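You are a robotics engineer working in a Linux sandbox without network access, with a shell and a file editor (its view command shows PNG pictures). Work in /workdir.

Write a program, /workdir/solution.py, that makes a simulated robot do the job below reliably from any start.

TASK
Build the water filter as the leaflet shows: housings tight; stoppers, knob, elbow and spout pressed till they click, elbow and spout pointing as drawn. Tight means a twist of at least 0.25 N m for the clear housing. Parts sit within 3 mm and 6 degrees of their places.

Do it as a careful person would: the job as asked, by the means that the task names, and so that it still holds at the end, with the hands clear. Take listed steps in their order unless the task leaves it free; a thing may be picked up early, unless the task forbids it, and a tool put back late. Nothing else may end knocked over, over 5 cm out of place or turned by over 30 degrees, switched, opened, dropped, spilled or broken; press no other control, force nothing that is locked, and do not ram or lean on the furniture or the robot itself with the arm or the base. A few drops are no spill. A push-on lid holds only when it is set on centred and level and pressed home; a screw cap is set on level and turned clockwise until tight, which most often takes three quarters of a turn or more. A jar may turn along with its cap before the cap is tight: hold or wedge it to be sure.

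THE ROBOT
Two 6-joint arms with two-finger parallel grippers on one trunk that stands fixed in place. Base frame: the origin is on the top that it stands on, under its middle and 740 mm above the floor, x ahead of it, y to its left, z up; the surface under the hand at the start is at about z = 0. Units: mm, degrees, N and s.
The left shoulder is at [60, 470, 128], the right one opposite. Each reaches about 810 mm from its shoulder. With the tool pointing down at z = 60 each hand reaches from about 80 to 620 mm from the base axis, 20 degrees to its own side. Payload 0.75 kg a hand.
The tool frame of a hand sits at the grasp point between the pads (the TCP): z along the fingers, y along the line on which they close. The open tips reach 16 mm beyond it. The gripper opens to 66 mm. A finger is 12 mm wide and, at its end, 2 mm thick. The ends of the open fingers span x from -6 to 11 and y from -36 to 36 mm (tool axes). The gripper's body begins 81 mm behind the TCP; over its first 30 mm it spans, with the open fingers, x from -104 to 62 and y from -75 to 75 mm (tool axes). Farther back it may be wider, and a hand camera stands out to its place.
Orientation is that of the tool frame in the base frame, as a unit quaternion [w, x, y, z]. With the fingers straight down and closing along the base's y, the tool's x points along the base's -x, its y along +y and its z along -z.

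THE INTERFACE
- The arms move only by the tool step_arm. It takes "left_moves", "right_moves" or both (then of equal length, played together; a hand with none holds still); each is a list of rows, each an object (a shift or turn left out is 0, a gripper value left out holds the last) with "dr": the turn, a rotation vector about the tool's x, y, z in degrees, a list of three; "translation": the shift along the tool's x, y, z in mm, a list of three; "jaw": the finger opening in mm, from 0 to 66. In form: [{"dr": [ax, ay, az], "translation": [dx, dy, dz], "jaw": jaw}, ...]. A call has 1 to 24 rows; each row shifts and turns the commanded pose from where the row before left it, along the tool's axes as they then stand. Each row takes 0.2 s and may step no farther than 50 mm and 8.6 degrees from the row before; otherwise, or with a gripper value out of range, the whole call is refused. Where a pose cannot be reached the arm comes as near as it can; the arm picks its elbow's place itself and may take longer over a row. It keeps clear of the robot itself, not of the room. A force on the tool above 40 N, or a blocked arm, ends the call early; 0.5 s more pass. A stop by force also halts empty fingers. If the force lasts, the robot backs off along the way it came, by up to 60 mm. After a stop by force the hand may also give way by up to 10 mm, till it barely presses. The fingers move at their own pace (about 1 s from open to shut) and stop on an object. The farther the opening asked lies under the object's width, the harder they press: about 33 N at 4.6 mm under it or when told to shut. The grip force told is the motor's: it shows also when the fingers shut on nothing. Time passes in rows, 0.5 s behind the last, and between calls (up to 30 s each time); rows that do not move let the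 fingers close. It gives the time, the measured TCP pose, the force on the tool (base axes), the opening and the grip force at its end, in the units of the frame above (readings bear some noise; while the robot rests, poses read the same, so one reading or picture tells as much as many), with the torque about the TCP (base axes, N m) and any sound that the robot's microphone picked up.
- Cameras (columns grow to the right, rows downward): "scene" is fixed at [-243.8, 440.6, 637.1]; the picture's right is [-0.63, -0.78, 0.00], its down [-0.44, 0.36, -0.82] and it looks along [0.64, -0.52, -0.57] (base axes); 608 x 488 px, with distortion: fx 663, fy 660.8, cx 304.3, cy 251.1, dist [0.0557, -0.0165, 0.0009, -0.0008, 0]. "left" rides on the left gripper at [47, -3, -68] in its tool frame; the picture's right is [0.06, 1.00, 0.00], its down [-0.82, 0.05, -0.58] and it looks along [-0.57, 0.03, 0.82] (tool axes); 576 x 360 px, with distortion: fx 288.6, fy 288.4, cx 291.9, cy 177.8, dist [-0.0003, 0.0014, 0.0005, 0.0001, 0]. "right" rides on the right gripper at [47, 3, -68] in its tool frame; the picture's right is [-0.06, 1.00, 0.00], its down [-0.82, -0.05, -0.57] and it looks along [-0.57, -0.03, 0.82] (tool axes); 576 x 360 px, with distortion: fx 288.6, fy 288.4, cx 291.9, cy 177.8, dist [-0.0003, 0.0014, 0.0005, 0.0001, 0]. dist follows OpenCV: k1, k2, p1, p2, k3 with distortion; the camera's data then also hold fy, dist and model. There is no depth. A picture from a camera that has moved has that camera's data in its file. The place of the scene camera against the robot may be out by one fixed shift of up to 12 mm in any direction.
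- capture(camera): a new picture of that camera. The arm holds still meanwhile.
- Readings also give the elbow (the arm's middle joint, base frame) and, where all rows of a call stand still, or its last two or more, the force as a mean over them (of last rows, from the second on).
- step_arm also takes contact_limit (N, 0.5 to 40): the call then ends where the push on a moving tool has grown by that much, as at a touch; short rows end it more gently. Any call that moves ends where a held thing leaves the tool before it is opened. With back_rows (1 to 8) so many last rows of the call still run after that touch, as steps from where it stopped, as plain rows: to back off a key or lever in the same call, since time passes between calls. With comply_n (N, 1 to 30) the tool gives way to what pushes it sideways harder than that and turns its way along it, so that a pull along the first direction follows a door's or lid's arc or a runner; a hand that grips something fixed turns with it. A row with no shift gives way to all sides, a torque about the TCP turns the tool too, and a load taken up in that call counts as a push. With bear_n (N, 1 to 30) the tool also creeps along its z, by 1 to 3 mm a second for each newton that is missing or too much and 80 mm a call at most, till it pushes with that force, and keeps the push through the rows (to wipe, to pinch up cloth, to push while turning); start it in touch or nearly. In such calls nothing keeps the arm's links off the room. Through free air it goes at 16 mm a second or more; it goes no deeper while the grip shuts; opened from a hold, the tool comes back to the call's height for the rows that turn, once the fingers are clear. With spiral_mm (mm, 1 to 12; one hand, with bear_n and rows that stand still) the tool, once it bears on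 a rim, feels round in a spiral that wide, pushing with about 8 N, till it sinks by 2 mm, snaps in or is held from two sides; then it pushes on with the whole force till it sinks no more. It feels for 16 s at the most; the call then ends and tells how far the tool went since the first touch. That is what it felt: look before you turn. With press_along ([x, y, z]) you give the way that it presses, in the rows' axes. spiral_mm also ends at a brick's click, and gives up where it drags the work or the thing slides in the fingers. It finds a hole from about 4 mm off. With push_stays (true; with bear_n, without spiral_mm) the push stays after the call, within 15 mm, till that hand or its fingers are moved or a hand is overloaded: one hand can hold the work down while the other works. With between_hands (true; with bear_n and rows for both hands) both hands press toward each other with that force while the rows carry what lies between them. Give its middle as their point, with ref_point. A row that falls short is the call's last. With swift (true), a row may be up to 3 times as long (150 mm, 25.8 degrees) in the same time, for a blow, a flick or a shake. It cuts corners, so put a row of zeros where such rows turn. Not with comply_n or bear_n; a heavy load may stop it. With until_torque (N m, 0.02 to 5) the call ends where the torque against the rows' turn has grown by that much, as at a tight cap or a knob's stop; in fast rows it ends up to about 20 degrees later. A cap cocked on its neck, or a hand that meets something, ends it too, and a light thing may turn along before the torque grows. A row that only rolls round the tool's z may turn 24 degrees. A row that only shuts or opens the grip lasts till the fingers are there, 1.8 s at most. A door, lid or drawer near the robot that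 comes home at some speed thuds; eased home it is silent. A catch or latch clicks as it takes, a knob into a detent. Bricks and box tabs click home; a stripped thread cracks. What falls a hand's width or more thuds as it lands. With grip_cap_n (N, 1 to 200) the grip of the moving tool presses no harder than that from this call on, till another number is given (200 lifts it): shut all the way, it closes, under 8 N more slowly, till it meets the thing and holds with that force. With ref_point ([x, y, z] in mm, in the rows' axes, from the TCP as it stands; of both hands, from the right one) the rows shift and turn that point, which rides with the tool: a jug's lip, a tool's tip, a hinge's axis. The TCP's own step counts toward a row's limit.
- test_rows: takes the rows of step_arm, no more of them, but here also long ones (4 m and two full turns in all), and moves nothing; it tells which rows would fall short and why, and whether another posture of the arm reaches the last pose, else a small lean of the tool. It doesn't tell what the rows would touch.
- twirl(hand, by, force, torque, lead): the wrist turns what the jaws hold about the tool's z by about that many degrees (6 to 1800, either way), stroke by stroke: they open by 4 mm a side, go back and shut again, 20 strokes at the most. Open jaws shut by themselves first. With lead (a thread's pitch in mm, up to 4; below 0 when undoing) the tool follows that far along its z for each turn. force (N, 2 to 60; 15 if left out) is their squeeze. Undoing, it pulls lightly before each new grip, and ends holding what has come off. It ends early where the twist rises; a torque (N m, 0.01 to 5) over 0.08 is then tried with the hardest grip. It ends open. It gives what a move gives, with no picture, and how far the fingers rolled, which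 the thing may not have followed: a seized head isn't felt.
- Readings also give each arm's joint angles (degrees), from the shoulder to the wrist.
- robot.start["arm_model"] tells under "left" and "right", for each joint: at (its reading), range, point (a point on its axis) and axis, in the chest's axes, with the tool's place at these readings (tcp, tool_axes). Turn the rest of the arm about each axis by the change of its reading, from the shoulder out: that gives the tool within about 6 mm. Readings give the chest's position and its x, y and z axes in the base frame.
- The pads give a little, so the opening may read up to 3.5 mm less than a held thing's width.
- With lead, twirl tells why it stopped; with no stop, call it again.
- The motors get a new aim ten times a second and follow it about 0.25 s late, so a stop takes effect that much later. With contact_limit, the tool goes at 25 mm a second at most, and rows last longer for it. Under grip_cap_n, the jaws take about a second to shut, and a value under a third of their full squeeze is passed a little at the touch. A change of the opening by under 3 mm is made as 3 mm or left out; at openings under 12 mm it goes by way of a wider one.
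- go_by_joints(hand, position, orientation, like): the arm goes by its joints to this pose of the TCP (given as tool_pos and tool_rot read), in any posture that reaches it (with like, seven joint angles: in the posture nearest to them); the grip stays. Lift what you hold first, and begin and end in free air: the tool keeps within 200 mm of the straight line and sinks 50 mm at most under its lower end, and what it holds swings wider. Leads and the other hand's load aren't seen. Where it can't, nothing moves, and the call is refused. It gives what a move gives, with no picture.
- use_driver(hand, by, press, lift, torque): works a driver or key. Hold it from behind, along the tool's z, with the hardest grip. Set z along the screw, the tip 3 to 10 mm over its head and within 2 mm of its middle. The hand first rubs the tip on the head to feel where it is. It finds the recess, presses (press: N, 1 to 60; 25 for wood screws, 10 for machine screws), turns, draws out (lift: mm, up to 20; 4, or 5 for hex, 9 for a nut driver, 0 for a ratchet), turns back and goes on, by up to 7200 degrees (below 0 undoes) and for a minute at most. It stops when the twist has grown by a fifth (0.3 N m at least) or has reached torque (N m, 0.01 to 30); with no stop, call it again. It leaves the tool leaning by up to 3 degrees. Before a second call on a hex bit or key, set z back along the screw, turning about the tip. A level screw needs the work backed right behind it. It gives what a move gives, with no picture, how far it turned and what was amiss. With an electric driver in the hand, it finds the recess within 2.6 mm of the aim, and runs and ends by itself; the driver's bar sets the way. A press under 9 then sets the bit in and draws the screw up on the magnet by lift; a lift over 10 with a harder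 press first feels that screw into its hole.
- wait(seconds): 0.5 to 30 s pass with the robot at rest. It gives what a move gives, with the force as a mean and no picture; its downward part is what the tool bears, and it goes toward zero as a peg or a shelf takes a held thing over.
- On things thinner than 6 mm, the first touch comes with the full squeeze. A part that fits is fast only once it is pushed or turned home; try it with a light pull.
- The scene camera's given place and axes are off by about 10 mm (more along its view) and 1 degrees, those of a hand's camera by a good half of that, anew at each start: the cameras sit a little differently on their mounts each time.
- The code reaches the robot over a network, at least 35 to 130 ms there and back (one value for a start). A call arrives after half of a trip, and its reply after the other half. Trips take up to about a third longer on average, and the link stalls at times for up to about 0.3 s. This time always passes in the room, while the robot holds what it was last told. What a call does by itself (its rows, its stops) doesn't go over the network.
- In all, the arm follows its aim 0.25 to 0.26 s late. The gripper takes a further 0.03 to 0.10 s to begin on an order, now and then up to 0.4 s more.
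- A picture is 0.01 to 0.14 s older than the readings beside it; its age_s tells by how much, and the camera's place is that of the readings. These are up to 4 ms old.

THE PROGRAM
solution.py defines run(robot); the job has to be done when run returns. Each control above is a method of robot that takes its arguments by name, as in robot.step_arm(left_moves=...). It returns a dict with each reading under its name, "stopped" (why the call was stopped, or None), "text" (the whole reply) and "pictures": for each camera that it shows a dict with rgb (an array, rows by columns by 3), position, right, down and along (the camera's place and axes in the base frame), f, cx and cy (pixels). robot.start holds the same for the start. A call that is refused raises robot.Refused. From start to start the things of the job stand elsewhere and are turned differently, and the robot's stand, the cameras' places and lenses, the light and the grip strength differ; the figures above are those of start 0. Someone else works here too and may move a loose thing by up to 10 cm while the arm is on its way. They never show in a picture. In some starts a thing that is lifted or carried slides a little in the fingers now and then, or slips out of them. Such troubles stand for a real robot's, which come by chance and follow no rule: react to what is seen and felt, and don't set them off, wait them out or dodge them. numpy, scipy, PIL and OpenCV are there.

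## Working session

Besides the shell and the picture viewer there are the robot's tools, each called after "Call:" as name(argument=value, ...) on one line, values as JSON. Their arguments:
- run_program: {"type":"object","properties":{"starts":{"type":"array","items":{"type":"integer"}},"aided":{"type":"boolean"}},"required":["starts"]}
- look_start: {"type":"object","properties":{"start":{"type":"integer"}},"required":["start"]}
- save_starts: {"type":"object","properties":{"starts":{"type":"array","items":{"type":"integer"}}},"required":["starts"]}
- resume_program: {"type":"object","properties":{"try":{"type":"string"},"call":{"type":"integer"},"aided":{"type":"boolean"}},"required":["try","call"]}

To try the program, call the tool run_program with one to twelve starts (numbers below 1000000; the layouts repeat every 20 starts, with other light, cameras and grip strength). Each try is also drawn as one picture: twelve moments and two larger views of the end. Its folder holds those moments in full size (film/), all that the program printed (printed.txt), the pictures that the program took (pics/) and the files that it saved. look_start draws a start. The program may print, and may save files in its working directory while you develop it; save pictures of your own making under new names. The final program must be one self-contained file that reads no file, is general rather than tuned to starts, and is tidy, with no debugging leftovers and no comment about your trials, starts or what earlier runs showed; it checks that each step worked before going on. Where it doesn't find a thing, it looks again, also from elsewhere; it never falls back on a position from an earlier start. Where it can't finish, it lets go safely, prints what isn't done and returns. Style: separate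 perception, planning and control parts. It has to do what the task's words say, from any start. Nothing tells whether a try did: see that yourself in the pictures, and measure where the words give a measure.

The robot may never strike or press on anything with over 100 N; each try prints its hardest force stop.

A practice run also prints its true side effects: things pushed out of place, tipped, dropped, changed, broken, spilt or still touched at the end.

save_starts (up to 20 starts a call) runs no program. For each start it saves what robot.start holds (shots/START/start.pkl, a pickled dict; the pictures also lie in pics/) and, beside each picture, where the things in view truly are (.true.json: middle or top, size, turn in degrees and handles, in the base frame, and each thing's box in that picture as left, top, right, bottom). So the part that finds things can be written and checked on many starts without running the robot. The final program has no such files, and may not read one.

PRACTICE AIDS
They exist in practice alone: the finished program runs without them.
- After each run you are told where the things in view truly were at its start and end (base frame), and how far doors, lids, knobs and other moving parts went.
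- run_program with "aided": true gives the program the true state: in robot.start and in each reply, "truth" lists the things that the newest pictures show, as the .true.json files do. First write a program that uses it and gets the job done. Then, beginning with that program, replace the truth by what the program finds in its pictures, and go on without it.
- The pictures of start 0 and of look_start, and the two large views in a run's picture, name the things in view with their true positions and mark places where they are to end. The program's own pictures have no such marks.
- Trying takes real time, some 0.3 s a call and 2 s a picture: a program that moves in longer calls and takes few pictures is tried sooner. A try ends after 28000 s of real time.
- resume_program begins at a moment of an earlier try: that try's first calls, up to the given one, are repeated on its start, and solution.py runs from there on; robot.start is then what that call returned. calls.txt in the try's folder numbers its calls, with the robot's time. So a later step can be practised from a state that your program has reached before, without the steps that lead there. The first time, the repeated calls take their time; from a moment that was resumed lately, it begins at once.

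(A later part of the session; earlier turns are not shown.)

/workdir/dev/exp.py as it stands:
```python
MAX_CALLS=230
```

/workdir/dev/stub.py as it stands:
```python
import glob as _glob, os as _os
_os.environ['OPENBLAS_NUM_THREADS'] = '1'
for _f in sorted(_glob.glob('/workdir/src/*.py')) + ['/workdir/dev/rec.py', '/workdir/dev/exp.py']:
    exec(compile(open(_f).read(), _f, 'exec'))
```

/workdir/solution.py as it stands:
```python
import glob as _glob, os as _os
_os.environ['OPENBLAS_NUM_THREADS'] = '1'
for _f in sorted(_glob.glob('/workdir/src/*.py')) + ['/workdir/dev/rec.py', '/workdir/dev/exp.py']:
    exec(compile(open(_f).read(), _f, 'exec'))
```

```bash
cd /workdir && cat src/n_handler.py src/o_job.py
```

```text
# =============================================================================
# Control, part three: taking, setting, pressing and screwing.
# =============================================================================

PRESS_FORCES = (12, 17, 22, 26, 30, 33, 36, 38, 38, 38)
PECKS = [(0, 0), (0, 0), (2.5, 0), (-2.5, 0), (0, 2.5), (0, -2.5)]
RUN_DOWN_GRIP, TIGHTENING_GRIP = 13.0, 26.0
STIFF, TIGHT = 0.22, 0.38
TWIST_PER_DEGREE = 0.15


class Handler:
    """Does the planned moves. It looks and feels at each stage, and raises a Failure where one has not worked."""

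    def __init__(self, rig, planner):
        self.rig, self.world, self.planner = rig, rig.world, planner

    def take(self, move):
        """Grips the part and lifts it free."""
        arm = self._grip(move)
        if move.thing.clicked:
            self._release(arm, arm.hold)
            raise Failure(f"the {move.thing.kind.name} is fast already")
        pose = arm.tool @ arm.in_hand
        way = pose[:3, 2] if pose[2, 2] > 0.98 else UP
        try:
            arm.glide(shift(*(move.source.depth + HOVER) * way) @ arm.model.tool(arm.goal), 8.0)
        except Stopped:
            self.let_go(arm)
            raise
        return arm

    def _grip(self, move):
        thing, pinch, arm = move.thing, move.hold.pinch, self._stand_off(move)
        fit = track(Fitter([arm.look()], thing.kind.solids, self.world.blockers(thing)), thing.kind, move.start)
        if fit.count > 25 and quality(thing.kind, fit) < LIKELY:
            raise Lost(thing)
        thing.pose = nearest_twin(thing.kind, fit.pose, move.start)
        if apart(thing.kind, thing.pose, move.start) > 4:
            thing.sure = False
            raise Failure(f"the {thing.kind.name} has moved")
        if not thing.mounted and thing.pose[2, 2] < 0.9:
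            thing.pose[2, 3] += 0.7 * self.world.sunk(thing.kind, thing.pose)
        arm.work = thing
        self._reach(arm, thing.pose @ move.hold.tool)
        arm.set_jaw(0 if pinch.grips else pinch.width, thing.kind.grip)
        if not -4 < arm.jaw - pinch.width < 1:
            thing.sure = False
            self._release(arm, move.hold)
            raise Failure(f"the fingers have missed the {thing.kind.name} or caught something with it")
        in_hand = inverse(arm.tool) @ thing.pose
        in_hand[1, 3] = inverse(move.hold.tool)[1, 3]
        arm.held, arm.hold = thing, copy.copy(move.hold)
        arm.hold.tool = inverse(in_hand)
        return arm

    def _stand_off(self, move):
        arm = self.rig.use(move.side)
        self.rig.approach(arm, move.start @ move.hold.tool @ shift(z=-move.hold.retreat), move.hold.pinch.opening)
        return arm

    @staticmethod
    def _reach(arm, tool):
        """Lines the hand up and goes in along the fingers."""
        arm.settle(tool @ shift(z=min((inverse(tool) @ arm.tool)[2, 3] + 6, 0)), sideways=1.2, upward=3.0)
        arm.glide(tool @ shift(z=-5), 8.0)
        arm.settle(tool, sideways=1.0, tries=4)

    @staticmethod
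    def _release(arm, hold):
        arm.held = None
        arm.set_jaw(hold.pinch.opening)
        for lean in grid_of((0, -4, 4), (0, -4, 4), [0]):
            with contextlib.suppress(NoWay):
                return arm.glide(arm.tool @ shift(z=-hold.retreat) @ turn(*lean), 10.0)
        raise NoWay(f"the {arm.side} hand cannot draw back")

    def put(self, arm, move, press=False):
        """Sets the held part in its place, presses it if asked and if the grasp allows, and lets go."""
        thing, hover = move.thing, shift(z=move.place.depth + HOVER)
        self.rig.travel(arm, arm.joints_for(hover @ move.end @ arm.hold.tool))
        for peck in PECKS:
            target = self._aim(arm, move)
            if self._lower(arm, shift(*peck) @ target, move.place) or thing.clicked:
                break
            arm.glide(hover @ shift(z=-self._height(arm, target)) @ arm.tool, 8.0, learn=0.0)
        else:
            raise Stopped(f"the {thing.kind.name} does not go in")
        if press and arm.hold.pinch.presses and self._point(arm, move, target):
            self._press(arm, target @ arm.hold.tool)
        if not thing.kind.drop:
            arm.ease()
        thing.pose = self.world.at_rest(CATCHER, target) if thing.kind is CATCHER else target
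        self._release(arm, arm.hold)
        self._look_back(arm, thing)

    def let_go(self, arm):
        """Lowers the held part where it is until something bears it, and lets go."""
        thing, pose = arm.held, arm.tool @ arm.in_hand
        skin = apply(pose, thing.kind.skin)
        height = max(0.0, (skin[:, 2] - self.world.floor(skin)).min())
        place = Place(shift(z=-height) @ pose, depth=height)
        if not thing.clicked:
            with contextlib.suppress(Failure):
                self._lower(arm, place.pose, place)
        thing.pose, thing.sure = arm.tool @ arm.in_hand, False
        self._release(arm, arm.hold)

    def _look_back(self, arm, thing):
        fit = track(Fitter([arm.look()], thing.kind.solids, self.world.blockers(thing)), thing.kind, thing.pose)
        thing.sure = quality(thing.kind, fit) > FOUND and apart(thing.kind, fit.pose, thing.pose) < 2.5
        if thing.sure:
            thing.pose = fit.pose

    def _aim(self, arm, move):
        """Looks at the held part and its socket, and gives the pose that the part is to reach."""
        view = arm.look()
        if not self._regard(arm, view) and move.place.sockets:
            raise NoWay(f"the {move.thing.kind.name} can't be made out in the fingers")
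        target = self._find_seat([view], move.place.sockets, move.end, move.thing)
        tools = (shift(z=move.thing.kind.drop + 2) @ target @ arm.hold.tool)[None]
        joints = arm.joints_for(np.vstack([tools, tools @ shift(z=-arm.hold.retreat)]))
        if arm_gaps(self.world, arm.model, joints, hand_balls(arm.jaw), move.thing, False).min() < -3:
            raise NoWay(f"the {move.thing.kind.name} has shifted too far in the fingers")
        return target

    @staticmethod
    def _regard(arm, view):
        """Measures how the held part sits in the fingers, and tells whether that could be seen."""
        fit = track_in_hand(view, 0.0 if arm.hold.pinch.steers else 3.0)
        seen = quality(arm.held.kind, fit) > LIKELY
        if seen:
            arm.hold.tool = inverse(nearest_twin(arm.held.kind, fit.pose, view.tool @ arm.in_hand)) @ view.tool
        return seen

    def _find_seat(self, views, sockets, seat, held=None):
        """The pose of a seat as these views show it. It keeps track of the base, which can slide."""
        change = np.eye(4)
        for socket in sockets:
            guess, solids = change @ socket.pose, socket.kind.solids
            if socket.kind in TRAYS:
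                solids = [solid for solid in solids if solid not in TRAY_SOLIDS]
            fit = track_socket(Fitter(views, solids, self.world.blockers(socket, held)), guess, seat)
            if quality(socket.kind, fit) > FOUND:
                change = fit.pose @ inverse(socket.pose)
            elif socket.kind is BASE and fit.count > 80 and quality(BASE, fit) < LIKELY:
                raise Lost(socket)
            if socket.kind is BASE:
                slid = self.world.at_rest(BASE, change @ socket.pose) @ inverse(socket.pose)
                self.world.move(socket, slid @ socket.pose)
                seat[:], change = slid @ seat, change @ inverse(slid)
        return change @ seat

    @staticmethod
    def _height(arm, target):
        return (arm.tool @ arm.in_hand)[2, 3] - target[2, 3]

    def _lower(self, arm, target, place):
        """Lowers the held part in short steps, and tells whether it has come down to its place.

        A stem that is half way in counts as down: if it is jammed, drawing it out would lift the tray or base.
        On a rack it is not pushed without need, lest it jam or click there.
        """
        kind, tool, foot = arm.held.kind, target @ arm.hold.tool, arm.in_hand[:3, 3]
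        height = max(place.depth, kind.drop) + 6
        if self._height(arm, target) < height:
            arm.glide(shift(z=height + 4 - self._height(arm, target)) @ arm.tool, 8.0)
        arm.settle(shift(z=height) @ tool, foot, upward=2.5)
        while height > kind.drop and self._height(arm, target) < height + 5:
            height = max(kind.drop, height - (15 if 24 < height < place.depth - 16 else 4))
            arm.glide(shift(z=height) @ tool, 8.0, learn=0.3 * (height > min(place.depth - 2, 20)))
        if kind.drop or (place.is_rack and self._height(arm, target) < 3):
            return self._height(arm, target) < kind.drop + 7
        for force in [4.0] + [7.0] * 6:
            height = self._height(arm, target)
            arm.bear(shift(z=height) @ tool, -force * UP, foot)
            if force > 4 and not -3 < self._height(arm, target) < height - 1.2:
                break
        if abs(self._height(arm, target) - kind.clicks) > 2.5:
            self._regard(arm, arm.look())
        height, play = self._height(arm, target) - kind.clicks, 3 if place.sockets else 6
        return -play - 6 * kind.clicks < height < max(play, kind.clicks * min(place.depth / 2 - 1, 7))

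    def _point(self, arm, move, target):
        """Turns the held part in its socket until it points the way of the target, and tells whether it does."""
        if arm.hold.pinch.steers or not arm.held.kind.symmetry:
            return True
        for tolerance in (1.2, 1.5, 2.0, 2.0):
            roll = self._roll(arm, move, target)
            if roll is None or abs(roll) < tolerance or arm.held.clicked:
                return roll is not None
            arm.hold.tool = turn(z=-roll) @ arm.hold.tool
            arm.bear(shift(z=self._height(arm, target)) @ target @ arm.hold.tool, -3 * UP, arm.in_hand[:3, 3])
        return False

    def _roll(self, arm, move, target):
        """How far the held part points off, if that can be seen. Only the other hand can see the spout's arch."""
        thing, off = arm.held, inverse(target) @ arm.tool @ arm.in_hand
        if thing.kind is SPOUT:
            with self.rig.holding_still(arm):
                views = self.rig.views_of(apply(target, SPOUT.skin), 230)
                target = self._find_seat(views, move.place.sockets, move.end, thing)
                fitter = Fitter(views, SPOUT.solids, self.world.blockers(thing))
        else:
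            fitter = Fitter([arm.look()], thing.kind.solids, in_hand=True)
        fit = track_roll(fitter, thing.kind, target @ off)
        return turn_of(inverse(target) @ fit.pose)[2] if quality(thing.kind, fit) > FOUND else None

    @staticmethod
    def _press(arm, tool):
        """Pushes straight down the part's axis, harder and harder, until there is a click."""
        foot = arm.in_hand[:3, 3]
        start = apply(arm.tool, foot)
        for force in PRESS_FORCES:
            sunk = start[2] - apply(arm.tool, foot)[2]
            if arm.work.clicked or sunk > 18 or length(arm.force) > 34:
                break
            with contextlib.suppress(Stopped):
                arm.bear(shift(*(start - sunk * UP - apply(tool, foot))) @ tool, -force * UP, foot)

    def press_home(self, thing):
        """Presses a part that stands loose in its socket."""
        with self._hand_at(self.planner.pressing_stance(thing)) as arm:
            self._press(arm, arm.tool)
            arm.ease()

    def steer(self, thing, seat):
        """Turns a part that stands loose in its socket, so that it points the way of its seat."""
        with self._hand_at(self.planner.steering_stance(thing)) as arm:
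            if not thing.clicked:
                thing.pose = shift(*(thing.pose - seat)[:3, 3]) @ seat
                arm.glide(thing.pose @ arm.hold.tool, 3.0, learn=0.0)

    @contextlib.contextmanager
    def _hand_at(self, move):
        """Has the fingers at a part that stays where it is. A second go at it is made another way."""
        self.planner.shun(move)
        arm = self._grip(move)
        arm.held = None
        try:
            yield arm
        finally:
            self._release(arm, arm.hold)
        self._look_back(arm, move.thing)

    def screw(self, thing, seat, angle):
        """Turns a housing clockwise by up to this angle, or back. It gives the angle where it got tight, if it did."""
        side, hold, first, stroke = self.planner.screw_stroke(thing)
        arm, first = self.rig.use(side), turn(z=first - stroke * (angle < 0))
        self.rig.approach(arm, shift(*thing.pose[:3, 3]) @ first @ hold.tool @ shift(z=-hold.retreat),
                          hold.pinch.opening)
        foot = shift(*self._find_seat([arm.look()], seat.sockets, seat.pose.copy())[:2, 3], thing.pose[2, 3])
        screwing = Screwing(arm, hold, foot @ first, np.sign(angle), stroke)
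        try:
            self._reach(arm, screwing.tool_at(0.0))
            while True:
                arm.set_jaw(0, RUN_DOWN_GRIP if angle > 0 else TIGHTENING_GRIP)
                if abs(arm.jaw - hold.pinch.width) > 4:
                    raise Lost(thing)
                screwing.make_stroke()
                if screwing.tight or screwing.turned >= abs(angle):
                    return screwing.turned if screwing.tight else None
                screwing.turn_back()
        finally:
            thing.pose = screwing.pose_at(screwing.yaw)
            self._release(arm, hold)


class Screwing:
    """The strokes of one hand on a housing. Yaw counts within a stroke; both it and turned grow in either sense.

    The base is loose and turns along at a twist not far above the wanted one. So the housing is run down
    with a grip that slips first, and the last of the twist is wound up in small steps.
    """

    def __init__(self, arm, hold, start, sense, stroke):
        self.arm, self.hold, self.start, self.sense, self.stroke = arm, hold, start, sense, stroke
        self.earlier, self.yaw, self.tight = 0.0, 0.0, False
        self.free_twists = [0.1]

    @property
    def turned(self):
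        return self.earlier + self.yaw

    @property
    def twist(self):
        """The twist beyond what is read while the housing runs freely."""
        return self.arm.moment[2] - np.median(self.free_twists)

    def pose_at(self, yaw):
        sunk = min(self.sense * (self.earlier + yaw) * THREAD_PITCH / 360, THREAD_LENGTH)
        return shift(z=-sunk) @ self.start @ turn(z=-self.sense * yaw)

    def tool_at(self, yaw):
        return self.pose_at(yaw) @ self.hold.tool

    def make_stroke(self):
        while self.yaw < self.stroke - 1 and not self.tight:
            try:
                self._turn_to(min(self.yaw + 84, self.stroke), **({"until_torque": STIFF} if self.sense > 0 else {}))
                stiff = self.twist > 0.7 * STIFF
                self.free_twists.append(min(self.arm.moment[2], STIFF))
            except Stiff:
                self.yaw -= turn_of(self.arm.tool @ inverse(self.tool_at(self.yaw)))[2]
                stiff = True
            if stiff:
                self._wind_up()

    def turn_back(self):
        self.arm.set_jaw(self.hold.pinch.opening + 3)
        poses = [self.pose_at(self.yaw) @ turn(z=self.sense * back) for back in np.linspace(0, self.yaw, 16)[1:]]
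        self.arm.follow(self.arm.joints_for(poses @ self.hold.tool))
        self.earlier, self.yaw = self.turned, 0.0
        self.arm.settle(self.tool_at(0.0), sideways=0.8, upward=3.0)

    def _turn_to(self, yaw, **options):
        way = np.linspace(self.yaw, yaw, 1 + int(np.ceil((yaw - self.yaw) / 7.1)))[1:]
        tools = shift(z=-self.sense) @ np.array([self.tool_at(step) for step in way])
        self.arm.follow(self.arm.joints_for(tools), 12.0, learn=0.0, **options)
        self.yaw = yaw

    def _wind_up(self):
        """The housing is tight once the twist is there, or stays near that while the base or the fingers slip."""
        self.arm.set_jaw(0, TIGHTENING_GRIP)
        twists = [0.0]
        while self.yaw < self.stroke + 2 and len(twists) < (8 if twists[-1] < STIFF / 2 else 14):
            self._turn_to(self.yaw + np.clip((1.1 * TIGHT - self.twist) / TWIST_PER_DEGREE, 1.0, 3.0))
            twists.append(self.twist)
            self.tight = twists[-1] > TIGHT or min(twists[-4:]) > 0.75 * TIGHT
            if self.tight:
                return
        self.arm.set_jaw(0, RUN_DOWN_GRIP)


# =============================================================================
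# The job: the leaflet's steps in their order, each checked before the next.
# =============================================================================

SETBACKS = 6
MOST_MOVES = 14
POINTING_TOLERANCES = (2.0, 2.5, 3.0, 4.0)
FULL_THREAD = 360 * THREAD_LENGTH / THREAD_PITCH
IN_ITS_SEAT, IN_ITS_SOCKET, ON_ITS_NECK = (2.6, 2.6, 5, 6), (6, 2.6, 7, 12), (9, 14, 10, 180)


def is_within(limits, thing, seat):
    """Whether a part is off a seat by less than these limits: sideways, upward, in tilt and in yaw."""
    miss = to_vector(inverse(seat) @ nearest_twin(thing.kind, thing.pose, seat))
    height = miss[2] - thing.kind.clicks
    return np.less([length(miss[:2]), max(height, -height / 2), length(miss[3:5]), abs(miss[5])], limits).all()


class Job:
    def __init__(self, robot):
        self.rig = Rig(robot)
        self.world = self.rig.world
        self.planner = Planner(self.world, self.rig.models)
        self.handler, self.scout = Handler(self.rig, self.planner), Scout(self.rig)
        self.open_steps = [list(step) for step in STEPS]

    def build(self):
        for step in self.open_steps:
            passes = len(step) + 1
            while step:
                try:
                    self._mount(*step[0])
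                    del step[0]
                except Failure as failure:
                    passes -= 1
                    if not passes:
                        raise GiveUp(str(failure)) from failure
                    step.append(step.pop(0))

    def _seat(self, kind, on_base):
        pose = self.world.base.pose @ on_base
        under = [thing for thing in self.world.all(*CARTRIDGES)
                 if kind is STOPPER and length((thing.pose - pose)[:2, 3]) < 10]
        return Place(pose @ kind.slant, [self.world.base] + under)

    def _mount(self, kind, on_base):
        """Brings a part of this kind to its seat and makes it fast, getting over setbacks on the way."""
        setbacks = 0
        for _ in range(MOST_MOVES):
            try:
                if self._advance(kind, on_base):
                    return
            except Failure as failure:
                self._recover(failure)
                setbacks += 3 if isinstance(failure, NoWay) else 1
                if setbacks >= SETBACKS:
                    raise
        raise Failure(f"the {kind.name} does not get to its seat")

    def _advance(self, kind, on_base):
        """Makes one move, and tells whether the seat is filled after it."""
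        for thing in self.world.loose(BASE, kind):
            if not thing.sure and not self.scout.examine(thing):
                raise Lost(thing)
        for tray in self.world.all(RACKS[kind][0]) if kind in RACKS else []:
            if not tray.sure:
                self.scout.examine(tray)
        thing = self._bring(kind, on_base)
        if thing is None:
            return False
        thing.mounted = True
        try:
            if kind is HOUSING:
                self._tighten(thing, on_base)
            elif kind.clicks:
                self._click(thing, on_base)
        except Failure:
            thing.mounted = thing.sure = self.world.base.sure = False
            raise
        return True

    def _bring(self, kind, on_base):
        """Moves a part to the seat or nearer to it. It gives the part that is in the seat, if any."""
        limits = ON_ITS_NECK if kind is HOUSING else IN_ITS_SOCKET if kind.clicks else IN_ITS_SEAT
        things, seat = self.world.loose(kind), self._seat(kind, on_base)
        for thing in list(things):
            if thing.clicked or is_within(limits, thing, self.world.base.pose @ on_base):
                return thing
            if any(is_within(limits, thing, other) for other in self.world.seats(kind)) and len(things) > 1:
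                things.remove(thing)
        move = self.planner.next_move(things, seat)
        final = move.place is seat
        try:
            self.handler.put(self.handler.take(move), move, press=final and kind.clicks)
        except Failure as failure:
            if not isinstance(failure, Lost):
                self.planner.shun(move)
            raise
        return move.thing if final and (move.thing.clicked or self._sits(move.thing, on_base)) else None

    def _sits(self, thing, on_base):
        """Whether the part is in its seat. In doubt it takes a closer look."""
        limits = IN_ITS_SOCKET if thing.kind.clicks else IN_ITS_SEAT
        if thing.sure and is_within(limits, thing, self.world.base.pose @ on_base):
            return True
        return is_within(limits, thing, self._inspect(thing, on_base))

    def _inspect(self, thing, on_base):
        """Looks at a part in its seat from three sides, and gives the seat's pose."""
        if not self.scout.examine(thing, [self.world.base.pose @ on_base]):
            raise Lost(thing)
        return self.world.base.pose @ on_base

    def _click(self, thing, on_base):
        """Presses a part until it has clicked. It can't be turned after that, so it is made to point right first."""
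        for tolerance in POINTING_TOLERANCES:
            if thing.clicked:
                break
            if thing.kind.symmetry and askew(thing, self._inspect(thing, on_base)) > tolerance:
                self.handler.steer(thing, self.world.base.pose @ on_base)
            else:
                self.handler.press_home(thing)
        if not thing.clicked:
            raise Failure(f"the {thing.kind.name} does not click")
        if thing.kind.symmetry and askew(thing, self._inspect(thing, on_base)) > 6:
            print(f"The {thing.kind.name} has clicked, but does not point as drawn.")

    def _tighten(self, thing, on_base):
        """Screws a housing down. One that binds too soon or never is unscrewed, to be set on anew."""
        turned = self.handler.screw(thing, self._seat(HOUSING, on_base), 1.6 * FULL_THREAD)
        if turned is not None:
            thing.sure = turned > 0.85 * FULL_THREAD
            if not thing.sure and not self.scout.examine(self.world.base):
                raise Lost(self.world.base)
            if self._sits(thing, shift(z=-THREAD_LENGTH) @ on_base):
                return
        self.handler.screw(thing, self._seat(HOUSING, on_base), -(turned or FULL_THREAD) - 90)
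        raise Failure("the housing does not run down its thread")

    def _recover(self, failure):
        """Finds what is lost and empties the hands. The trays are loose and may have been pushed."""
        for tray in self.world.all(*TRAYS):
            tray.sure = False
        for _ in range(4):
            try:
                if isinstance(failure, Lost):
                    failure.thing.sure = False
                    self.scout.search(failure.thing)
                return self._empty_hands()
            except Failure as another:
                failure = another
        raise GiveUp(str(failure))

    def _empty_hands(self):
        for arm in self.rig.arms.values():
            if arm.held and not arm.held.clicked:
                with contextlib.suppress(NoWay, Stopped):
                    self.handler.put(self.rig.use(arm.side), self.planner.set_aside(arm.held, arm.hold, arm.side))
            if arm.held:
                self.handler.let_go(arm)

    def stand_clear(self):
        for arm in 2 * list(self.rig.arms.values()):
            with contextlib.suppress(Failure):
                self._empty_hands()
                self.rig.park(arm)


def run(robot):
    job = Job(robot)
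    try:
        Survey(job.rig).run()
        job.build()
    except (GiveUp, Failure, robot.Refused) as reason:
        left = ", ".join(kind.name for step in job.open_steps for kind, _ in step)
        print(f"Stopped: {reason}. Not mounted: {left}.")
    finally:
        job.stand_clear()
```

```bash
cd /workdir && : > dev/exp.py && cp dev/stub.py solution.py
```

```text
(no output)
```

Call:
run_program(starts=[215,199,213,222,225,229,238,239], aided=true)

```text
start 215: the program ran to its end; ended at 1284 s after 791 calls; force stops 0; side effects: none; picture: runs/050_start215/film.png
truly, at the start (base frame, mm): filter base middle [288.0, -87.0, 33.0], turned -176.0 degrees; seal ring middle [266.0, 324.0, 14.0], turned -90.0 degrees; sediment cartridge middle [443.0, 156.0, 49.0], turned -90.0 degrees; seal ring middle [266.0, 240.0, 14.0], turned -90.0 degrees; carbon cartridge middle [443.0, 324.0, 49.0], turned -90.0 degrees; seal ring middle [266.0, 156.0, 14.0], turned -90.0 degrees; ceramic cartridge middle [443.0, 240.0, 49.0], turned -90.0 degrees; drip catcher middle [257.0, -443.0, 14.0], turned -87.0 degrees; green stopper middle [363.0, 324.0, 13.0], turned -90.0 degrees; clear housing middle [433.0, -309.0, 72.0], turned -87.0 degrees; green stopper middle [361.0, 190.0, 13.0], turned -138.0 degrees; clear housing middle [438.0, -393.0, 72.0], turned -87.0 degrees; green stopper middle [349.0, 119.0, 13.0], turned -105.0 degrees; clear housing middle [442.0, -477.0, 72.0], turned -87.0 degrees; inlet elbow middle [301.0, -313.0, 12.0], turned 126.0 degrees; valve knob middle [372.0, -288.0, 13.0], turned 148.0 degrees
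truly, at the end (base frame, mm): filter base middle [288.0, -89.0, 33.0], turned -176.0 degrees; seal ring middle [289.0, -123.0, 35.0], turned 64.0 degrees; sediment cartridge middle [384.0, -117.0, 94.0], turned 169.0 degrees; seal ring middle [385.0, -117.0, 35.0], turned -164.0 degrees; carbon cartridge middle [290.0, -122.0, 94.0], turned -147.0 degrees; seal ring middle [195.0, -129.0, 35.0], turned 0.0 degrees; ceramic cartridge middle [195.0, -128.0, 94.0], turned -132.0 degrees; drip catcher middle [254.0, -47.0, 42.0], turned 3.0 degrees; green stopper middle [290.0, -122.0, 140.0], turned 78.0 degrees; clear housing middle [384.0, -117.0, 105.0], turned 77.0 degrees; green stopper middle [195.0, -128.0, 140.0], turned 45.0 degrees; clear housing middle [290.0, -123.0, 105.0], turned 168.0 degrees; green stopper middle [384.0, -117.0, 140.0], turned -162.0 degrees; clear housing middle [195.0, -128.0, 105.0], turned -103.0 degrees; inlet elbow middle [411.0, -37.0, 52.0], turned -177.0 degrees; valve knob middle [337.0, -42.0, 46.0], turned 167.0 degrees

start 199: the program ran to its end; ended at 1588 s after 985 calls; force stops 1, the hardest at 44 N; side effects: none; picture: runs/050_start199/film.png
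truly, at the start (base frame, mm): filter base middle [297.0, -82.0, 33.0], turned -165.0 degrees; seal ring middle [266.0, 274.0, 14.0], turned -90.0 degrees; sediment cartridge middle [443.0, 106.0, 49.0], turned -90.0 degrees; seal ring middle [266.0, 190.0, 14.0], turned -90.0 degrees; carbon cartridge middle [443.0, 274.0, 49.0], turned -90.0 degrees; seal ring middle [266.0, 106.0, 14.0], turned -90.0 degrees; ceramic cartridge middle [443.0, 190.0, 49.0], turned -90.0 degrees; drip catcher middle [257.0, -451.0, 14.0], turned 71.0 degrees; green stopper middle [363.0, 274.0, 13.0], turned -90.0 degrees; clear housing middle [446.0, -366.0, 72.0], turned -90.0 degrees; green stopper middle [361.0, 82.0, 13.0], turned -60.0 degrees; clear housing middle [446.0, -450.0, 72.0], turned -90.0 degrees; green stopper middle [320.0, 203.0, 13.0], turned 163.0 degrees; clear housing middle [446.0, -534.0, 72.0], turned -90.0 degrees; inlet elbow middle [398.0, -341.0, 12.0], turned -93.0 degrees; valve knob middle [297.0, -339.0, 13.0], turned 123.0 degrees
truly, at the end (base frame, mm): filter base middle [297.0, -84.0, 33.0], turned -165.0 degrees; seal ring middle [213.0, -140.0, 35.0], turned 61.0 degrees; sediment cartridge middle [397.0, -93.0, 94.0], turned -150.0 degrees; seal ring middle [306.0, -117.0, 35.0], turned 56.0 degrees; carbon cartridge middle [306.0, -117.0, 94.0], turned -121.0 degrees; seal ring middle [398.0, -93.0, 35.0], turned -46.0 degrees; ceramic cartridge middle [214.0, -140.0, 94.0], turned -135.0 degrees; drip catcher middle [258.0, -48.0, 42.0], turned -165.0 degrees; clear housing middle [306.0, -117.0, 105.0], turned -49.0 degrees; clear housing middle [214.0, -140.0, 105.0], turned -154.0 degrees; clear housing middle [398.0, -93.0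, 105.0], turned -140.0 degrees; inlet elbow middle [409.0, -10.0, 52.0], turned -167.0 degrees; valve knob middle [336.0, -28.0, 46.0], turned 168.0 degrees; spout middle [213.0, -61.0, 110.0], turned -166.0 degrees; parts tray middle [346.0, -449.0, 12.0], turned -90.0 degrees; red towel middle [449.0, 540.0, 23.0], its own corners [[488.0, 570.0, 6.0], [494.0, 657.0, 15.0], [461.0, 527.0, 56.0], [371.0, 423.0, 1.0]], 20% lying open

start 213: the program ran to its end; ended at 1369 s after 826 calls; force stops 0; side effects: none; picture: runs/050_start213/film.png
truly, at the start (base frame, mm): filter base middle [355.0, -145.0, 33.0], turned 173.0 degrees; seal ring middle [299.0, 319.0, 14.0], turned -87.0 degrees; sediment cartridge middle [485.0, 161.0, 49.0], turned -87.0 degrees; seal ring middle [303.0, 235.0, 14.0], turned -87.0 degrees; carbon cartridge middle [475.0, 329.0, 49.0], turned -87.0 degrees; seal ring middle [308.0, 152.0, 14.0], turned -87.0 degrees; ceramic cartridge middle [480.0, 245.0, 49.0], turned -87.0 degrees; drip catcher middle [313.0, -440.0, 14.0], turned -90.0 degrees; green stopper middle [396.0, 325.0, 13.0], turned -87.0 degrees; clear housing middle [496.0, -316.0, 72.0], turned -90.0 degrees; green stopper middle [421.0, 208.0, 13.0], turned 97.0 degrees; clear housing middle [496.0, -400.0, 72.0], turned -90.0 degrees; green stopper middle [395.0, 125.0, 13.0], turned 91.0 degrees; clear housing middle [496.0, -484.0, 72.0], turned -90.0 degrees; inlet elbow middle [353.0, -369.0, 12.0], turned 39.0 degrees; valve knob middle [416.0, -315.0, 13.0], turned 120.0 degrees
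truly, at the end (base frame, mm): filter base middle [355.0, -147.0, 33.0], turned 173.0 degrees; seal ring middle [351.0, -181.0, 35.0], turned 11.0 degrees; sediment cartridge middle [445.0, -192.0, 94.0], turned 162.0 degrees; seal ring middle [256.0, -169.0, 35.0], turned -170.0 degrees; carbon cartridge middle [351.0, -180.0, 94.0], turned -50.0 degrees; seal ring middle [445.0, -193.0, 35.0], turned -108.0 degrees; ceramic cartridge middle [257.0, -168.0, 94.0], turned 129.0 degrees; drip catcher middle [331.0, -99.0, 42.0], turned -7.0 degrees; clear housing middle [257.0, -169.0, 105.0], turned 49.0 degrees; clear housing middle [351.0, -180.0, 105.0], turned -41.0 degrees; green stopper middle [445.0, -192.0, 140.0], turned 84.0 degrees; clear housing middle [445.0, -192.0, 105.0], turned -179.0 degrees; inlet elbow middle [486.0, -119.0, 52.0], turned 173.0 degrees; valve knob middle [412.0, -109.0, 46.0], turned -173.0 degrees; spout middle [285.0, -94.0, 110.0], turned 173.0 degrees; parts tray middle [398.0, -398.0, 12.0], turned -90.0 degrees

start 222: the program ran to its end; ended at 1347 s after 866 calls; force stops 0; side effects: none; picture: runs/050_start222/film.png
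truly, at the start (base frame, mm): filter base middle [378.0, -105.0, 33.0], turned 3.0 degrees; seal ring middle [303.0, 331.0, 14.0], turned -87.0 degrees; sediment cartridge middle [488.0, 172.0, 49.0], turned -87.0 degrees; seal ring middle [307.0, 247.0, 14.0], turned -87.0 degrees; carbon cartridge middle [480.0, 340.0, 49.0], turned -87.0 degrees; seal ring middle [311.0, 163.0, 14.0], turned -87.0 degrees; ceramic cartridge middle [484.0, 256.0, 49.0], turned -87.0 degrees; drip catcher middle [309.0, -410.0, 14.0], turned -17.0 degrees; green stopper middle [400.0, 336.0, 13.0], turned -87.0 degrees; clear housing middle [496.0, -316.0, 72.0], turned -90.0 degrees; green stopper middle [320.0, 98.0, 12.0], turned -175.0 degrees; clear housing middle [496.0, -400.0, 72.0], turned -90.0 degrees; green stopper middle [428.0, 227.0, 13.0], turned -122.0 degrees; clear housing middle [496.0, -484.0, 72.0], turned -90.0 degrees; inlet elbow middle [423.0, -283.0, 14.0], turned -17.0 degrees; valve knob middle [313.0, -325.0, 13.0], turned -90.0 degrees
truly, at the end (base frame, mm): filter base middle [376.0, -108.0, 33.0], turned 2.0 degrees; seal ring middle [470.0, -71.0, 34.0], turned 19.0 degrees; sediment cartridge middle [280.0, -77.0, 94.0], turned -160.0 degrees; seal ring middle [279.0, -77.0, 35.0], turned 50.0 degrees; carbon cartridge middle [375.0, -74.0, 94.0], turned -146.0 degrees; seal ring middle [375.0, -73.0, 35.0], turned 35.0 degrees; ceramic cartridge middle [470.0, -71.0, 94.0], turned 125.0 degrees; drip catcher middle [408.0, -151.0, 42.0], turned -178.0 degrees; green stopper middle [375.0, -74.0, 140.0], turned 65.0 degrees; clear housing middle [375.0, -74.0, 105.0], turned -137.0 degrees; green stopper middle [470.0, -71.0, 140.0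], turned -144.0 degrees; clear housing middle [469.0, -70.0, 105.0], turned 178.0 degrees; green stopper middle [280.0, -77.0, 140.0], turned 4.0 degrees; clear housing middle [280.0, -77.0, 105.0], turned 178.0 degrees; inlet elbow middle [251.0, -156.0, 52.0], turned 2.0 degrees; valve knob middle [325.0, -153.0, 46.0], turned 108.0 degrees

start 225: the program ran to its end; ended at 1270 s after 804 calls; force stops 0; side effects: none; picture: runs/050_start225/film.png
truly, at the start (base frame, mm): filter base middle [309.0, -67.0, 33.0], turned 5.0 degrees; seal ring middle [316.0, 324.0, 14.0], turned -90.0 degrees; sediment cartridge middle [493.0, 156.0, 49.0], turned -90.0 degrees; seal ring middle [316.0, 240.0, 14.0], turned -90.0 degrees; carbon cartridge middle [493.0, 324.0, 49.0], turned -90.0 degrees; seal ring middle [316.0, 156.0, 14.0], turned -90.0 degrees; ceramic cartridge middle [493.0, 240.0, 49.0], turned -90.0 degrees; drip catcher middle [313.0, -455.0, 14.0], turned 139.0 degrees; green stopper middle [413.0, 324.0, 13.0], turned -90.0 degrees; clear housing middle [496.0, -316.0, 72.0], turned -90.0 degrees; green stopper middle [393.0, 91.0, 12.0], turned 176.0 degrees; clear housing middle [496.0, -400.0, 72.0], turned -90.0 degrees; green stopper middle [390.0, 198.0, 13.0], turned 164.0 degrees; clear housing middle [496.0, -484.0, 72.0], turned -90.0 degrees; inlet elbow middle [393.0, -322.0, 24.0], turned -90.0 degrees; valve knob middle [347.0, -333.0, 13.0], turned 7.0 degrees
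truly, at the end (base frame, mm): filter base middle [308.0, -67.0, 33.0], turned 5.0 degrees; seal ring middle [305.0, -33.0, 35.0], turned 81.0 degrees; sediment cartridge middle [210.0, -42.0, 94.0], turned -93.0 degrees; seal ring middle [211.0, -41.0, 35.0], turned 43.0 degrees; carbon cartridge middle [305.0, -34.0, 94.0], turned -114.0 degrees; seal ring middle [399.0, -25.0, 35.0], turned -82.0 degrees; ceramic cartridge middle [399.0, -25.0, 94.0], turned -129.0 degrees; drip catcher middle [342.0, -108.0, 42.0], turned 5.0 degrees; clear housing middle [305.0, -33.0, 105.0], turned -97.0 degrees; clear housing middle [400.0, -25.0, 105.0], turned -149.0 degrees; clear housing middle [210.0, -41.0, 105.0], turned -107.0 degrees; inlet elbow middle [186.0, -122.0, 52.0], turned 6.0 degrees; valve knob middle [260.0, -115.0, 46.0], turned 107.0 degrees; spout middle [387.0, -104.0, 110.0], turned 5.0 degrees; parts tray middle [396.0, -400.0, 12.0], turned -90.0 degrees; red towel middle [499.0, 590.0, 23.0], its own corners [[538.0, 620.0, 6.0], [544.0, 707.0, 15.0], [511.0, 577.0, 56.0], [421.0, 473.0, 1.0]], 20% lying open

start 229: the program ran to its end; ended at 1380 s after 808 calls; force stops 0; side effects: none; picture: runs/050_start229/film.png
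truly, at the start (base frame, mm): filter base middle [326.0, -167.0, 33.0], turned -157.0 degrees; seal ring middle [316.0, 274.0, 14.0], turned -90.0 degrees; sediment cartridge middle [493.0, 106.0, 49.0], turned -90.0 degrees; seal ring middle [316.0, 190.0, 14.0], turned -90.0 degrees; carbon cartridge middle [493.0, 274.0, 49.0], turned -90.0 degrees; seal ring middle [316.0, 106.0, 14.0], turned -90.0 degrees; ceramic cartridge middle [493.0, 190.0, 49.0], turned -90.0 degrees; drip catcher middle [306.0, -509.0, 14.0], turned -130.0 degrees; green stopper middle [413.0, 274.0, 13.0], turned -90.0 degrees; clear housing middle [483.0, -360.0, 72.0], turned -88.0 degrees; green stopper middle [388.0, 72.0, 13.0], turned 80.0 degrees; clear housing middle [485.0, -444.0, 72.0], turned -88.0 degrees; green stopper middle [353.0, 42.0, 9.0], turned -103.0 degrees; clear housing middle [488.0, -528.0, 72.0], turned -88.0 degrees; inlet elbow middle [317.0, -423.0, 12.0], turned 150.0 degrees; valve knob middle [412.0, -365.0, 13.0], turned -83.0 degrees
truly, at the end (base frame, mm): filter base middle [326.0, -167.0, 33.0], turned -157.0 degrees; seal ring middle [252.0, -236.0, 35.0], turned -22.0 degrees; sediment cartridge middle [426.0, -161.0, 94.0], turned -82.0 degrees; seal ring middle [339.0, -199.0, 34.0], turned 9.0 degrees; carbon cartridge middle [339.0, -199.0, 94.0], turned -67.0 degrees; seal ring middle [427.0, -162.0, 35.0], turned -53.0 degrees; ceramic cartridge middle [252.0, -236.0, 94.0], turned 143.0 degrees; drip catcher middle [280.0, -138.0, 42.0], turned -157.0 degrees; green stopper middle [252.0, -236.0, 140.0], turned 99.0 degrees; clear housing middle [339.0, -198.0, 105.0], turned -55.0 degrees; clear housing middle [252.0, -236.0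, 105.0], turned -39.0 degrees; green stopper middle [426.0, -161.0, 140.0], turned -89.0 degrees; clear housing middle [427.0, -161.0, 105.0], turned -174.0 degrees; inlet elbow middle [425.0, -77.0, 52.0], turned -157.0 degrees; valve knob middle [357.0, -106.0, 46.0], turned -30.0 degrees; spout middle [239.0, -156.0, 110.0], turned -156.0 degrees

start 238: the program ran to its end; ended at 1472 s after 883 calls; force stops 0; side effects: none; picture: runs/050_start238/film.png
truly, at the start (base frame, mm): filter base middle [368.0, -138.0, 33.0], turned -78.0 degrees; seal ring middle [254.0, 310.0, 14.0], turned -89.0 degrees; sediment cartridge middle [433.0, 145.0, 49.0], turned -89.0 degrees; seal ring middle [255.0, 226.0, 14.0], turned -89.0 degrees; carbon cartridge middle [431.0, 313.0, 49.0], turned -89.0 degrees; seal ring middle [256.0, 142.0, 14.0], turned -89.0 degrees; ceramic cartridge middle [432.0, 229.0, 49.0], turned -89.0 degrees; drip catcher middle [263.0, -490.0, 14.0], turned -90.0 degrees; green stopper middle [351.0, 312.0, 13.0], turned -89.0 degrees; clear housing middle [446.0, -366.0, 72.0], turned -90.0 degrees; green stopper middle [376.0, 217.0, 13.0], turned -94.0 degrees; clear housing middle [446.0, -450.0, 72.0], turned -90.0 degrees; green stopper middle [342.0, 83.0, 9.0], turned 79.0 degrees; clear housing middle [446.0, -534.0, 72.0], turned -90.0 degrees; inlet elbow middle [315.0, -507.0, 12.0], turned -64.0 degrees; valve knob middle [296.0, -379.0, 13.0], turned -81.0 degrees
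truly, at the end (base frame, mm): filter base middle [369.0, -137.0, 33.0], turned -78.0 degrees; seal ring middle [422.0, -223.0, 35.0], turned 179.0 degrees; sediment cartridge middle [382.0, -37.0, 94.0], turned -153.0 degrees; carbon cartridge middle [402.0, -130.0, 94.0], turned -17.0 degrees; seal ring middle [402.0, -129.0, 35.0], turned -107.0 degrees; ceramic cartridge middle [423.0, -222.0, 94.0], turned -152.0 degrees; drip catcher middle [331.0, -175.0, 42.0], turned 102.0 degrees; clear housing middle [422.0, -223.0, 105.0], turned 97.0 degrees; clear housing middle [402.0, -130.0, 105.0], turned -156.0 degrees; clear housing middle [382.0, -37.0, 105.0], turned -171.0 degrees; inlet elbow middle [299.0, -23.0, 52.0], turned -78.0 degrees; valve knob middle [315.0, -96.0, 46.0], turned 141.0 degrees; spout middle [342.0, -221.0, 110.0], turned -78.0 degrees; parts tray middle [349.0, -450.0, 12.0], turned -90.0 degrees; red towel middle [448.0, 541.0, 23.0], its own corners [[488.0, 570.0, 6.0], [494.0, 658.0, 15.0], [461.0, 527.0, 56.0], [370.0, 423.0, 1.0]], 20% lying open; parts tray middle [337.0, 228.0, 6.0], turned -89.0 degrees

start 239: the program ran to its end; ended at 1431 s after 860 calls; force stops 0; side effects: none; picture: runs/050_start239/film.png
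truly, at the start (base frame, mm): filter base middle [297.0, -82.0, 33.0], turned -165.0 degrees; seal ring middle [266.0, 274.0, 14.0], turned -90.0 degrees; sediment cartridge middle [443.0, 106.0, 49.0], turned -90.0 degrees; seal ring middle [266.0, 190.0, 14.0], turned -90.0 degrees; carbon cartridge middle [443.0, 274.0, 49.0], turned -90.0 degrees; seal ring middle [266.0, 106.0, 14.0], turned -90.0 degrees; ceramic cartridge middle [443.0, 190.0, 49.0], turned -90.0 degrees; drip catcher middle [257.0, -451.0, 14.0], turned 71.0 degrees; green stopper middle [363.0, 274.0, 13.0], turned -90.0 degrees; clear housing middle [446.0, -366.0, 72.0], turned -90.0 degrees; green stopper middle [361.0, 82.0, 13.0], turned -60.0 degrees; clear housing middle [446.0, -450.0, 72.0], turned -90.0 degrees; green stopper middle [320.0, 203.0, 13.0], turned 163.0 degrees; clear housing middle [446.0, -534.0, 72.0], turned -90.0 degrees; inlet elbow middle [398.0, -341.0, 12.0], turned -93.0 degrees; valve knob middle [297.0, -339.0, 13.0], turned 123.0 degrees
truly, at the end (base frame, mm): filter base middle [297.0, -83.0, 33.0], turned -166.0 degrees; seal ring middle [213.0, -140.0, 35.0], turned 44.0 degrees; sediment cartridge middle [397.0, -92.0, 94.0], turned -165.0 degrees; ceramic cartridge middle [213.0, -140.0, 94.0], turned -134.0 degrees; drip catcher middle [257.0, -47.0, 42.0], turned -165.0 degrees; clear housing middle [305.0, -116.0, 105.0], turned -63.0 degrees; clear housing middle [213.0, -140.0, 105.0], turned -139.0 degrees; clear housing middle [397.0, -92.0, 105.0], turned 179.0 degrees; valve knob middle [336.0, -28.0, 46.0], turned 168.0 degrees; spout middle [212.0, -61.0, 110.0], turned -167.0 degrees; parts tray middle [346.0, -448.0, 12.0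], turned -90.0 degrees; red towel middle [449.0, 540.0, 23.0], its own corners [[488.0, 570.0, 6.0], [494.0, 657.0, 15.0], [461.0, 527.0, 56.0], [371.0, 423.0, 1.0]], 20% lying open
```

```bash
cd /workdir; for s in 215 199 213 222 225 229 238 239; do echo "== $s"; grep "FAILURE\|BLOCKED\|UNSURE\|EXAMINE\|POKE\|SEARCH\|END\|GIVE" runs/050_start$s/log.txt | cut -c1-170; done
```

```text
== 215
[72]   lower BLOCKED [-0.1 -1.1 36.6] f [-0.2  1.8  2.6]
[636] EXAMINE True elbow [ 299.6 -314.3   13. ] y125 t90 TRUE [ 301. -314.   12.] y126.0 t90
[734] EXAMINE True elbow [411.  -37.5  51.7] y-177 t0 TRUE [411. -37.  52.] y-177.0 t0
[790] EXAMINE True spout [207.9 -49.1 109.3] y-177 t1 
[791] END 1284s cpu 158s views 93
== 199
[573] FAILURE Failure('the drip catcher has moved') ['_bring', 'take', '_grip']
[581] EXAMINE True drip catcher [ 269.7 -412.2   14.1] y-109 t0 TRUE [ 269. -399.   14.] y71.0 t0
[601]   lower BLOCKED [0.6 0.2 5.3] f [ 2.8  4.1 11.4]
[612]   lower BLOCKED [0.2 0.8 6.6] f [ 0.1 -0.9  8. ]
[622]   lower BLOCKED [1.  0.5 5.7] f [1.9 2.8 9.2]
[634]   lower BLOCKED [-0.3  0.6  6.9] f [1.6 6.3 9.9]
[646]   lower BLOCKED [0.3 1.1 7.1] f [-0.6 -4.7  8.1]
[658]   lower BLOCKED [0.9 0.1 7.2] f [ 2.7  5.  11.8]
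[659] FAILURE Stopped('the drip catcher does not go in') ['_bring', 'put']
[702]   lower BLOCKED [-7.3 -1.9  5.8] f [ 2.3  4.8 10.3]
[752] EXAMINE True elbow [ 402.9 -338.8   13. ] y-93 t90 TRUE [ 398. -341.   12.] y-93.0 t90
[759] EXAMINE True right tray [ 352.9 -448.3    6.5] y-180 t0 
[774] FAILURE NoWay('the elbow has shifted too far in the fingers') ['_bring', 'put', '_aim']
[790]   put elbow [ 120. -200.    9.] y0 t90 UNSURE TRUE [ 116. -199.    8.] y1.0 t90
[801] EXAMINE True elbow [ 118. -199.    9.] y1 t90 TRUE [ 116. -199.    8.] y1.0 t90
[809] EXAMINE True right tray [ 353.1 -448.4    6.5] y-180 t0 
[821] FAILURE Stopped('the right arm stopped: stopped in row 1 (right hand): the force on the tool passed its limit at 44 N (the readings are from after the stop); the co
[831] EXAMINE True right tray [ 352.8 -448.4    6.5] y-180 t0 
[931] EXAMINE True elbow [411.2  -8.1  51.7] y-167 t0 TRUE [409. -10.  52.] y-167.0 t0
[984] EXAMINE True spout [214.5 -61.9 108.5] y-165 t0 
[985] END 1588s cpu 242s views 128
== 213
[655] EXAMINE True elbow [ 357.2 -369.9   12.1] y38 t88 TRUE [ 352. -369.   12.] y39.0 t90
[764] EXAMINE True elbow [ 491.  -118.9   52.3] y174 t0 TRUE [ 486. -119.   52.] y173.0 t0
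[825] EXAMINE True spout [289.6 -94.3 108.4] y173 t1 
[826] END 1369s cpu 198s views 93
== 222
[103]   lower BLOCKED [ 1.7  0.4 31.2] f [0.6 0.4 1.8]
[255] EXAMINE True stopper [322.4  99.5  11.9] y-85 t90 TRUE [320.  98.  12.] y-175.0 t90
[703] EXAMINE True elbow [ 424.8 -280.6   13.8] y-18 t95 TRUE [ 423. -283.   14.] y-17.0 t96
[810] EXAMINE True elbow [ 252.9 -155.8   51.7] y2 t0 TRUE [ 251. -156.   52.] y2.0 t0
[865] EXAMINE True spout [ 455.  -146.9  108.3] y0 t1 
[866] END 1348s cpu 158s views 94
== 225
[233] EXAMINE True stopper [393.7  91.9  11.9] y-94 t90 TRUE [393.  91.  12.] y176.0 t90
[428]   lower BLOCKED [ -1.2  -2.1 104.3] f [-3.1 -6.1  5.2]
[445]   lower BLOCKED [ 0.6  0.8 93.4] f [-1.7 -4.4  8.4]
[738] EXAMINE True elbow [ 186.6 -122.2   51.2] y6 t0 TRUE [ 186. -122.   52.] y6.0 t0
[803] EXAMINE True spout [ 388.5 -103.5  107.9] y5 t0 TRUE [ 387. -104.  110.] y5.0 t0
[804] END 1270s cpu 139s views 91
== 229
[233]   put orange cartridge [ 251.1 -237.1   93.6] y-67 t0 UNSURE TRUE [ 253. -236.   94.] y143.0 t0
[243] EXAMINE True orange cartridge [ 252.  -235.3   95.1] y180 t0 TRUE [ 253. -236.   94.] y143.0 t0
[251] EXAMINE True stopper [387.5  74.   13. ] y-180 t0 TRUE [388.  72.  13.] y80.0 t0
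[259] EXAMINE True stopper [352.5  44.    9.6] y121 t44 TRUE [353.  42.   9.] y-103.0 t45
[655]   lower BLOCKED [ 0.5  1.7 11. ] f [-5.8 -7.2  9. ]
[684] EXAMINE True elbow [ 318.8 -423.1   13. ] y150 t90 TRUE [ 317. -423.   12.] y150.0 t90
[753] EXAMINE True elbow [424.3 -75.6  51.8] y-156 t0 TRUE [425. -77.  52.] y-157.0 t0
[806] EXAMINE True spout [ 236.3 -156.9  108.9] y-156 t0 
[808] END 1380s cpu 161s views 97
== 238
[277] EXAMINE True stopper [345.4  84.7   9.6] y98 t44 TRUE [342.  83.   9.] y79.0 t45
[732] EXAMINE True elbow [ 319.9 -506.2   12.4] y-65 t89 TRUE [ 315. -507.   12.] y-64.0 t90
[811] EXAMINE True elbow [303.3 -21.1  51.4] y-78 t0 TRUE [299. -23.  52.] y-78.0 t0
[882] EXAMINE True spout [ 345.5 -220.2  109.2] y-78 t0 TRUE [ 342. -221.  110.] y-78.0 t0
[883] END 1472s cpu 171s views 101
== 239
[637] EXAMINE True elbow [ 403.4 -339.2   13. ] y-93 t90 TRUE [ 398. -341.   12.] y-93.0 t90
[640] FAILURE Lost('the elbow is not where it was') ['_bring', 'take', '_grip']
[640] SEARCH elbow [ 403.4 -339.2   13. ] y-93 t90 TRUE [ 373. -415.   12.] y-91.0 t90
[658] EXAMINE True elbow [ 379.7 -413.5   13. ] y-91 t90 TRUE [ 373. -415.   12.] y-91.0 t90
[666] EXAMINE True right tray [ 353.3 -448.7    6.5] y-180 t0 
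[795] EXAMINE True elbow [410.9  -7.4  51.4] y-166 t0 TRUE [408.  -9.  52.] y-166.0 t0
[859] EXAMINE True spout [213.6 -60.8 109.5] y-166 t0 
[860] END 1431s cpu 212s views 107
```

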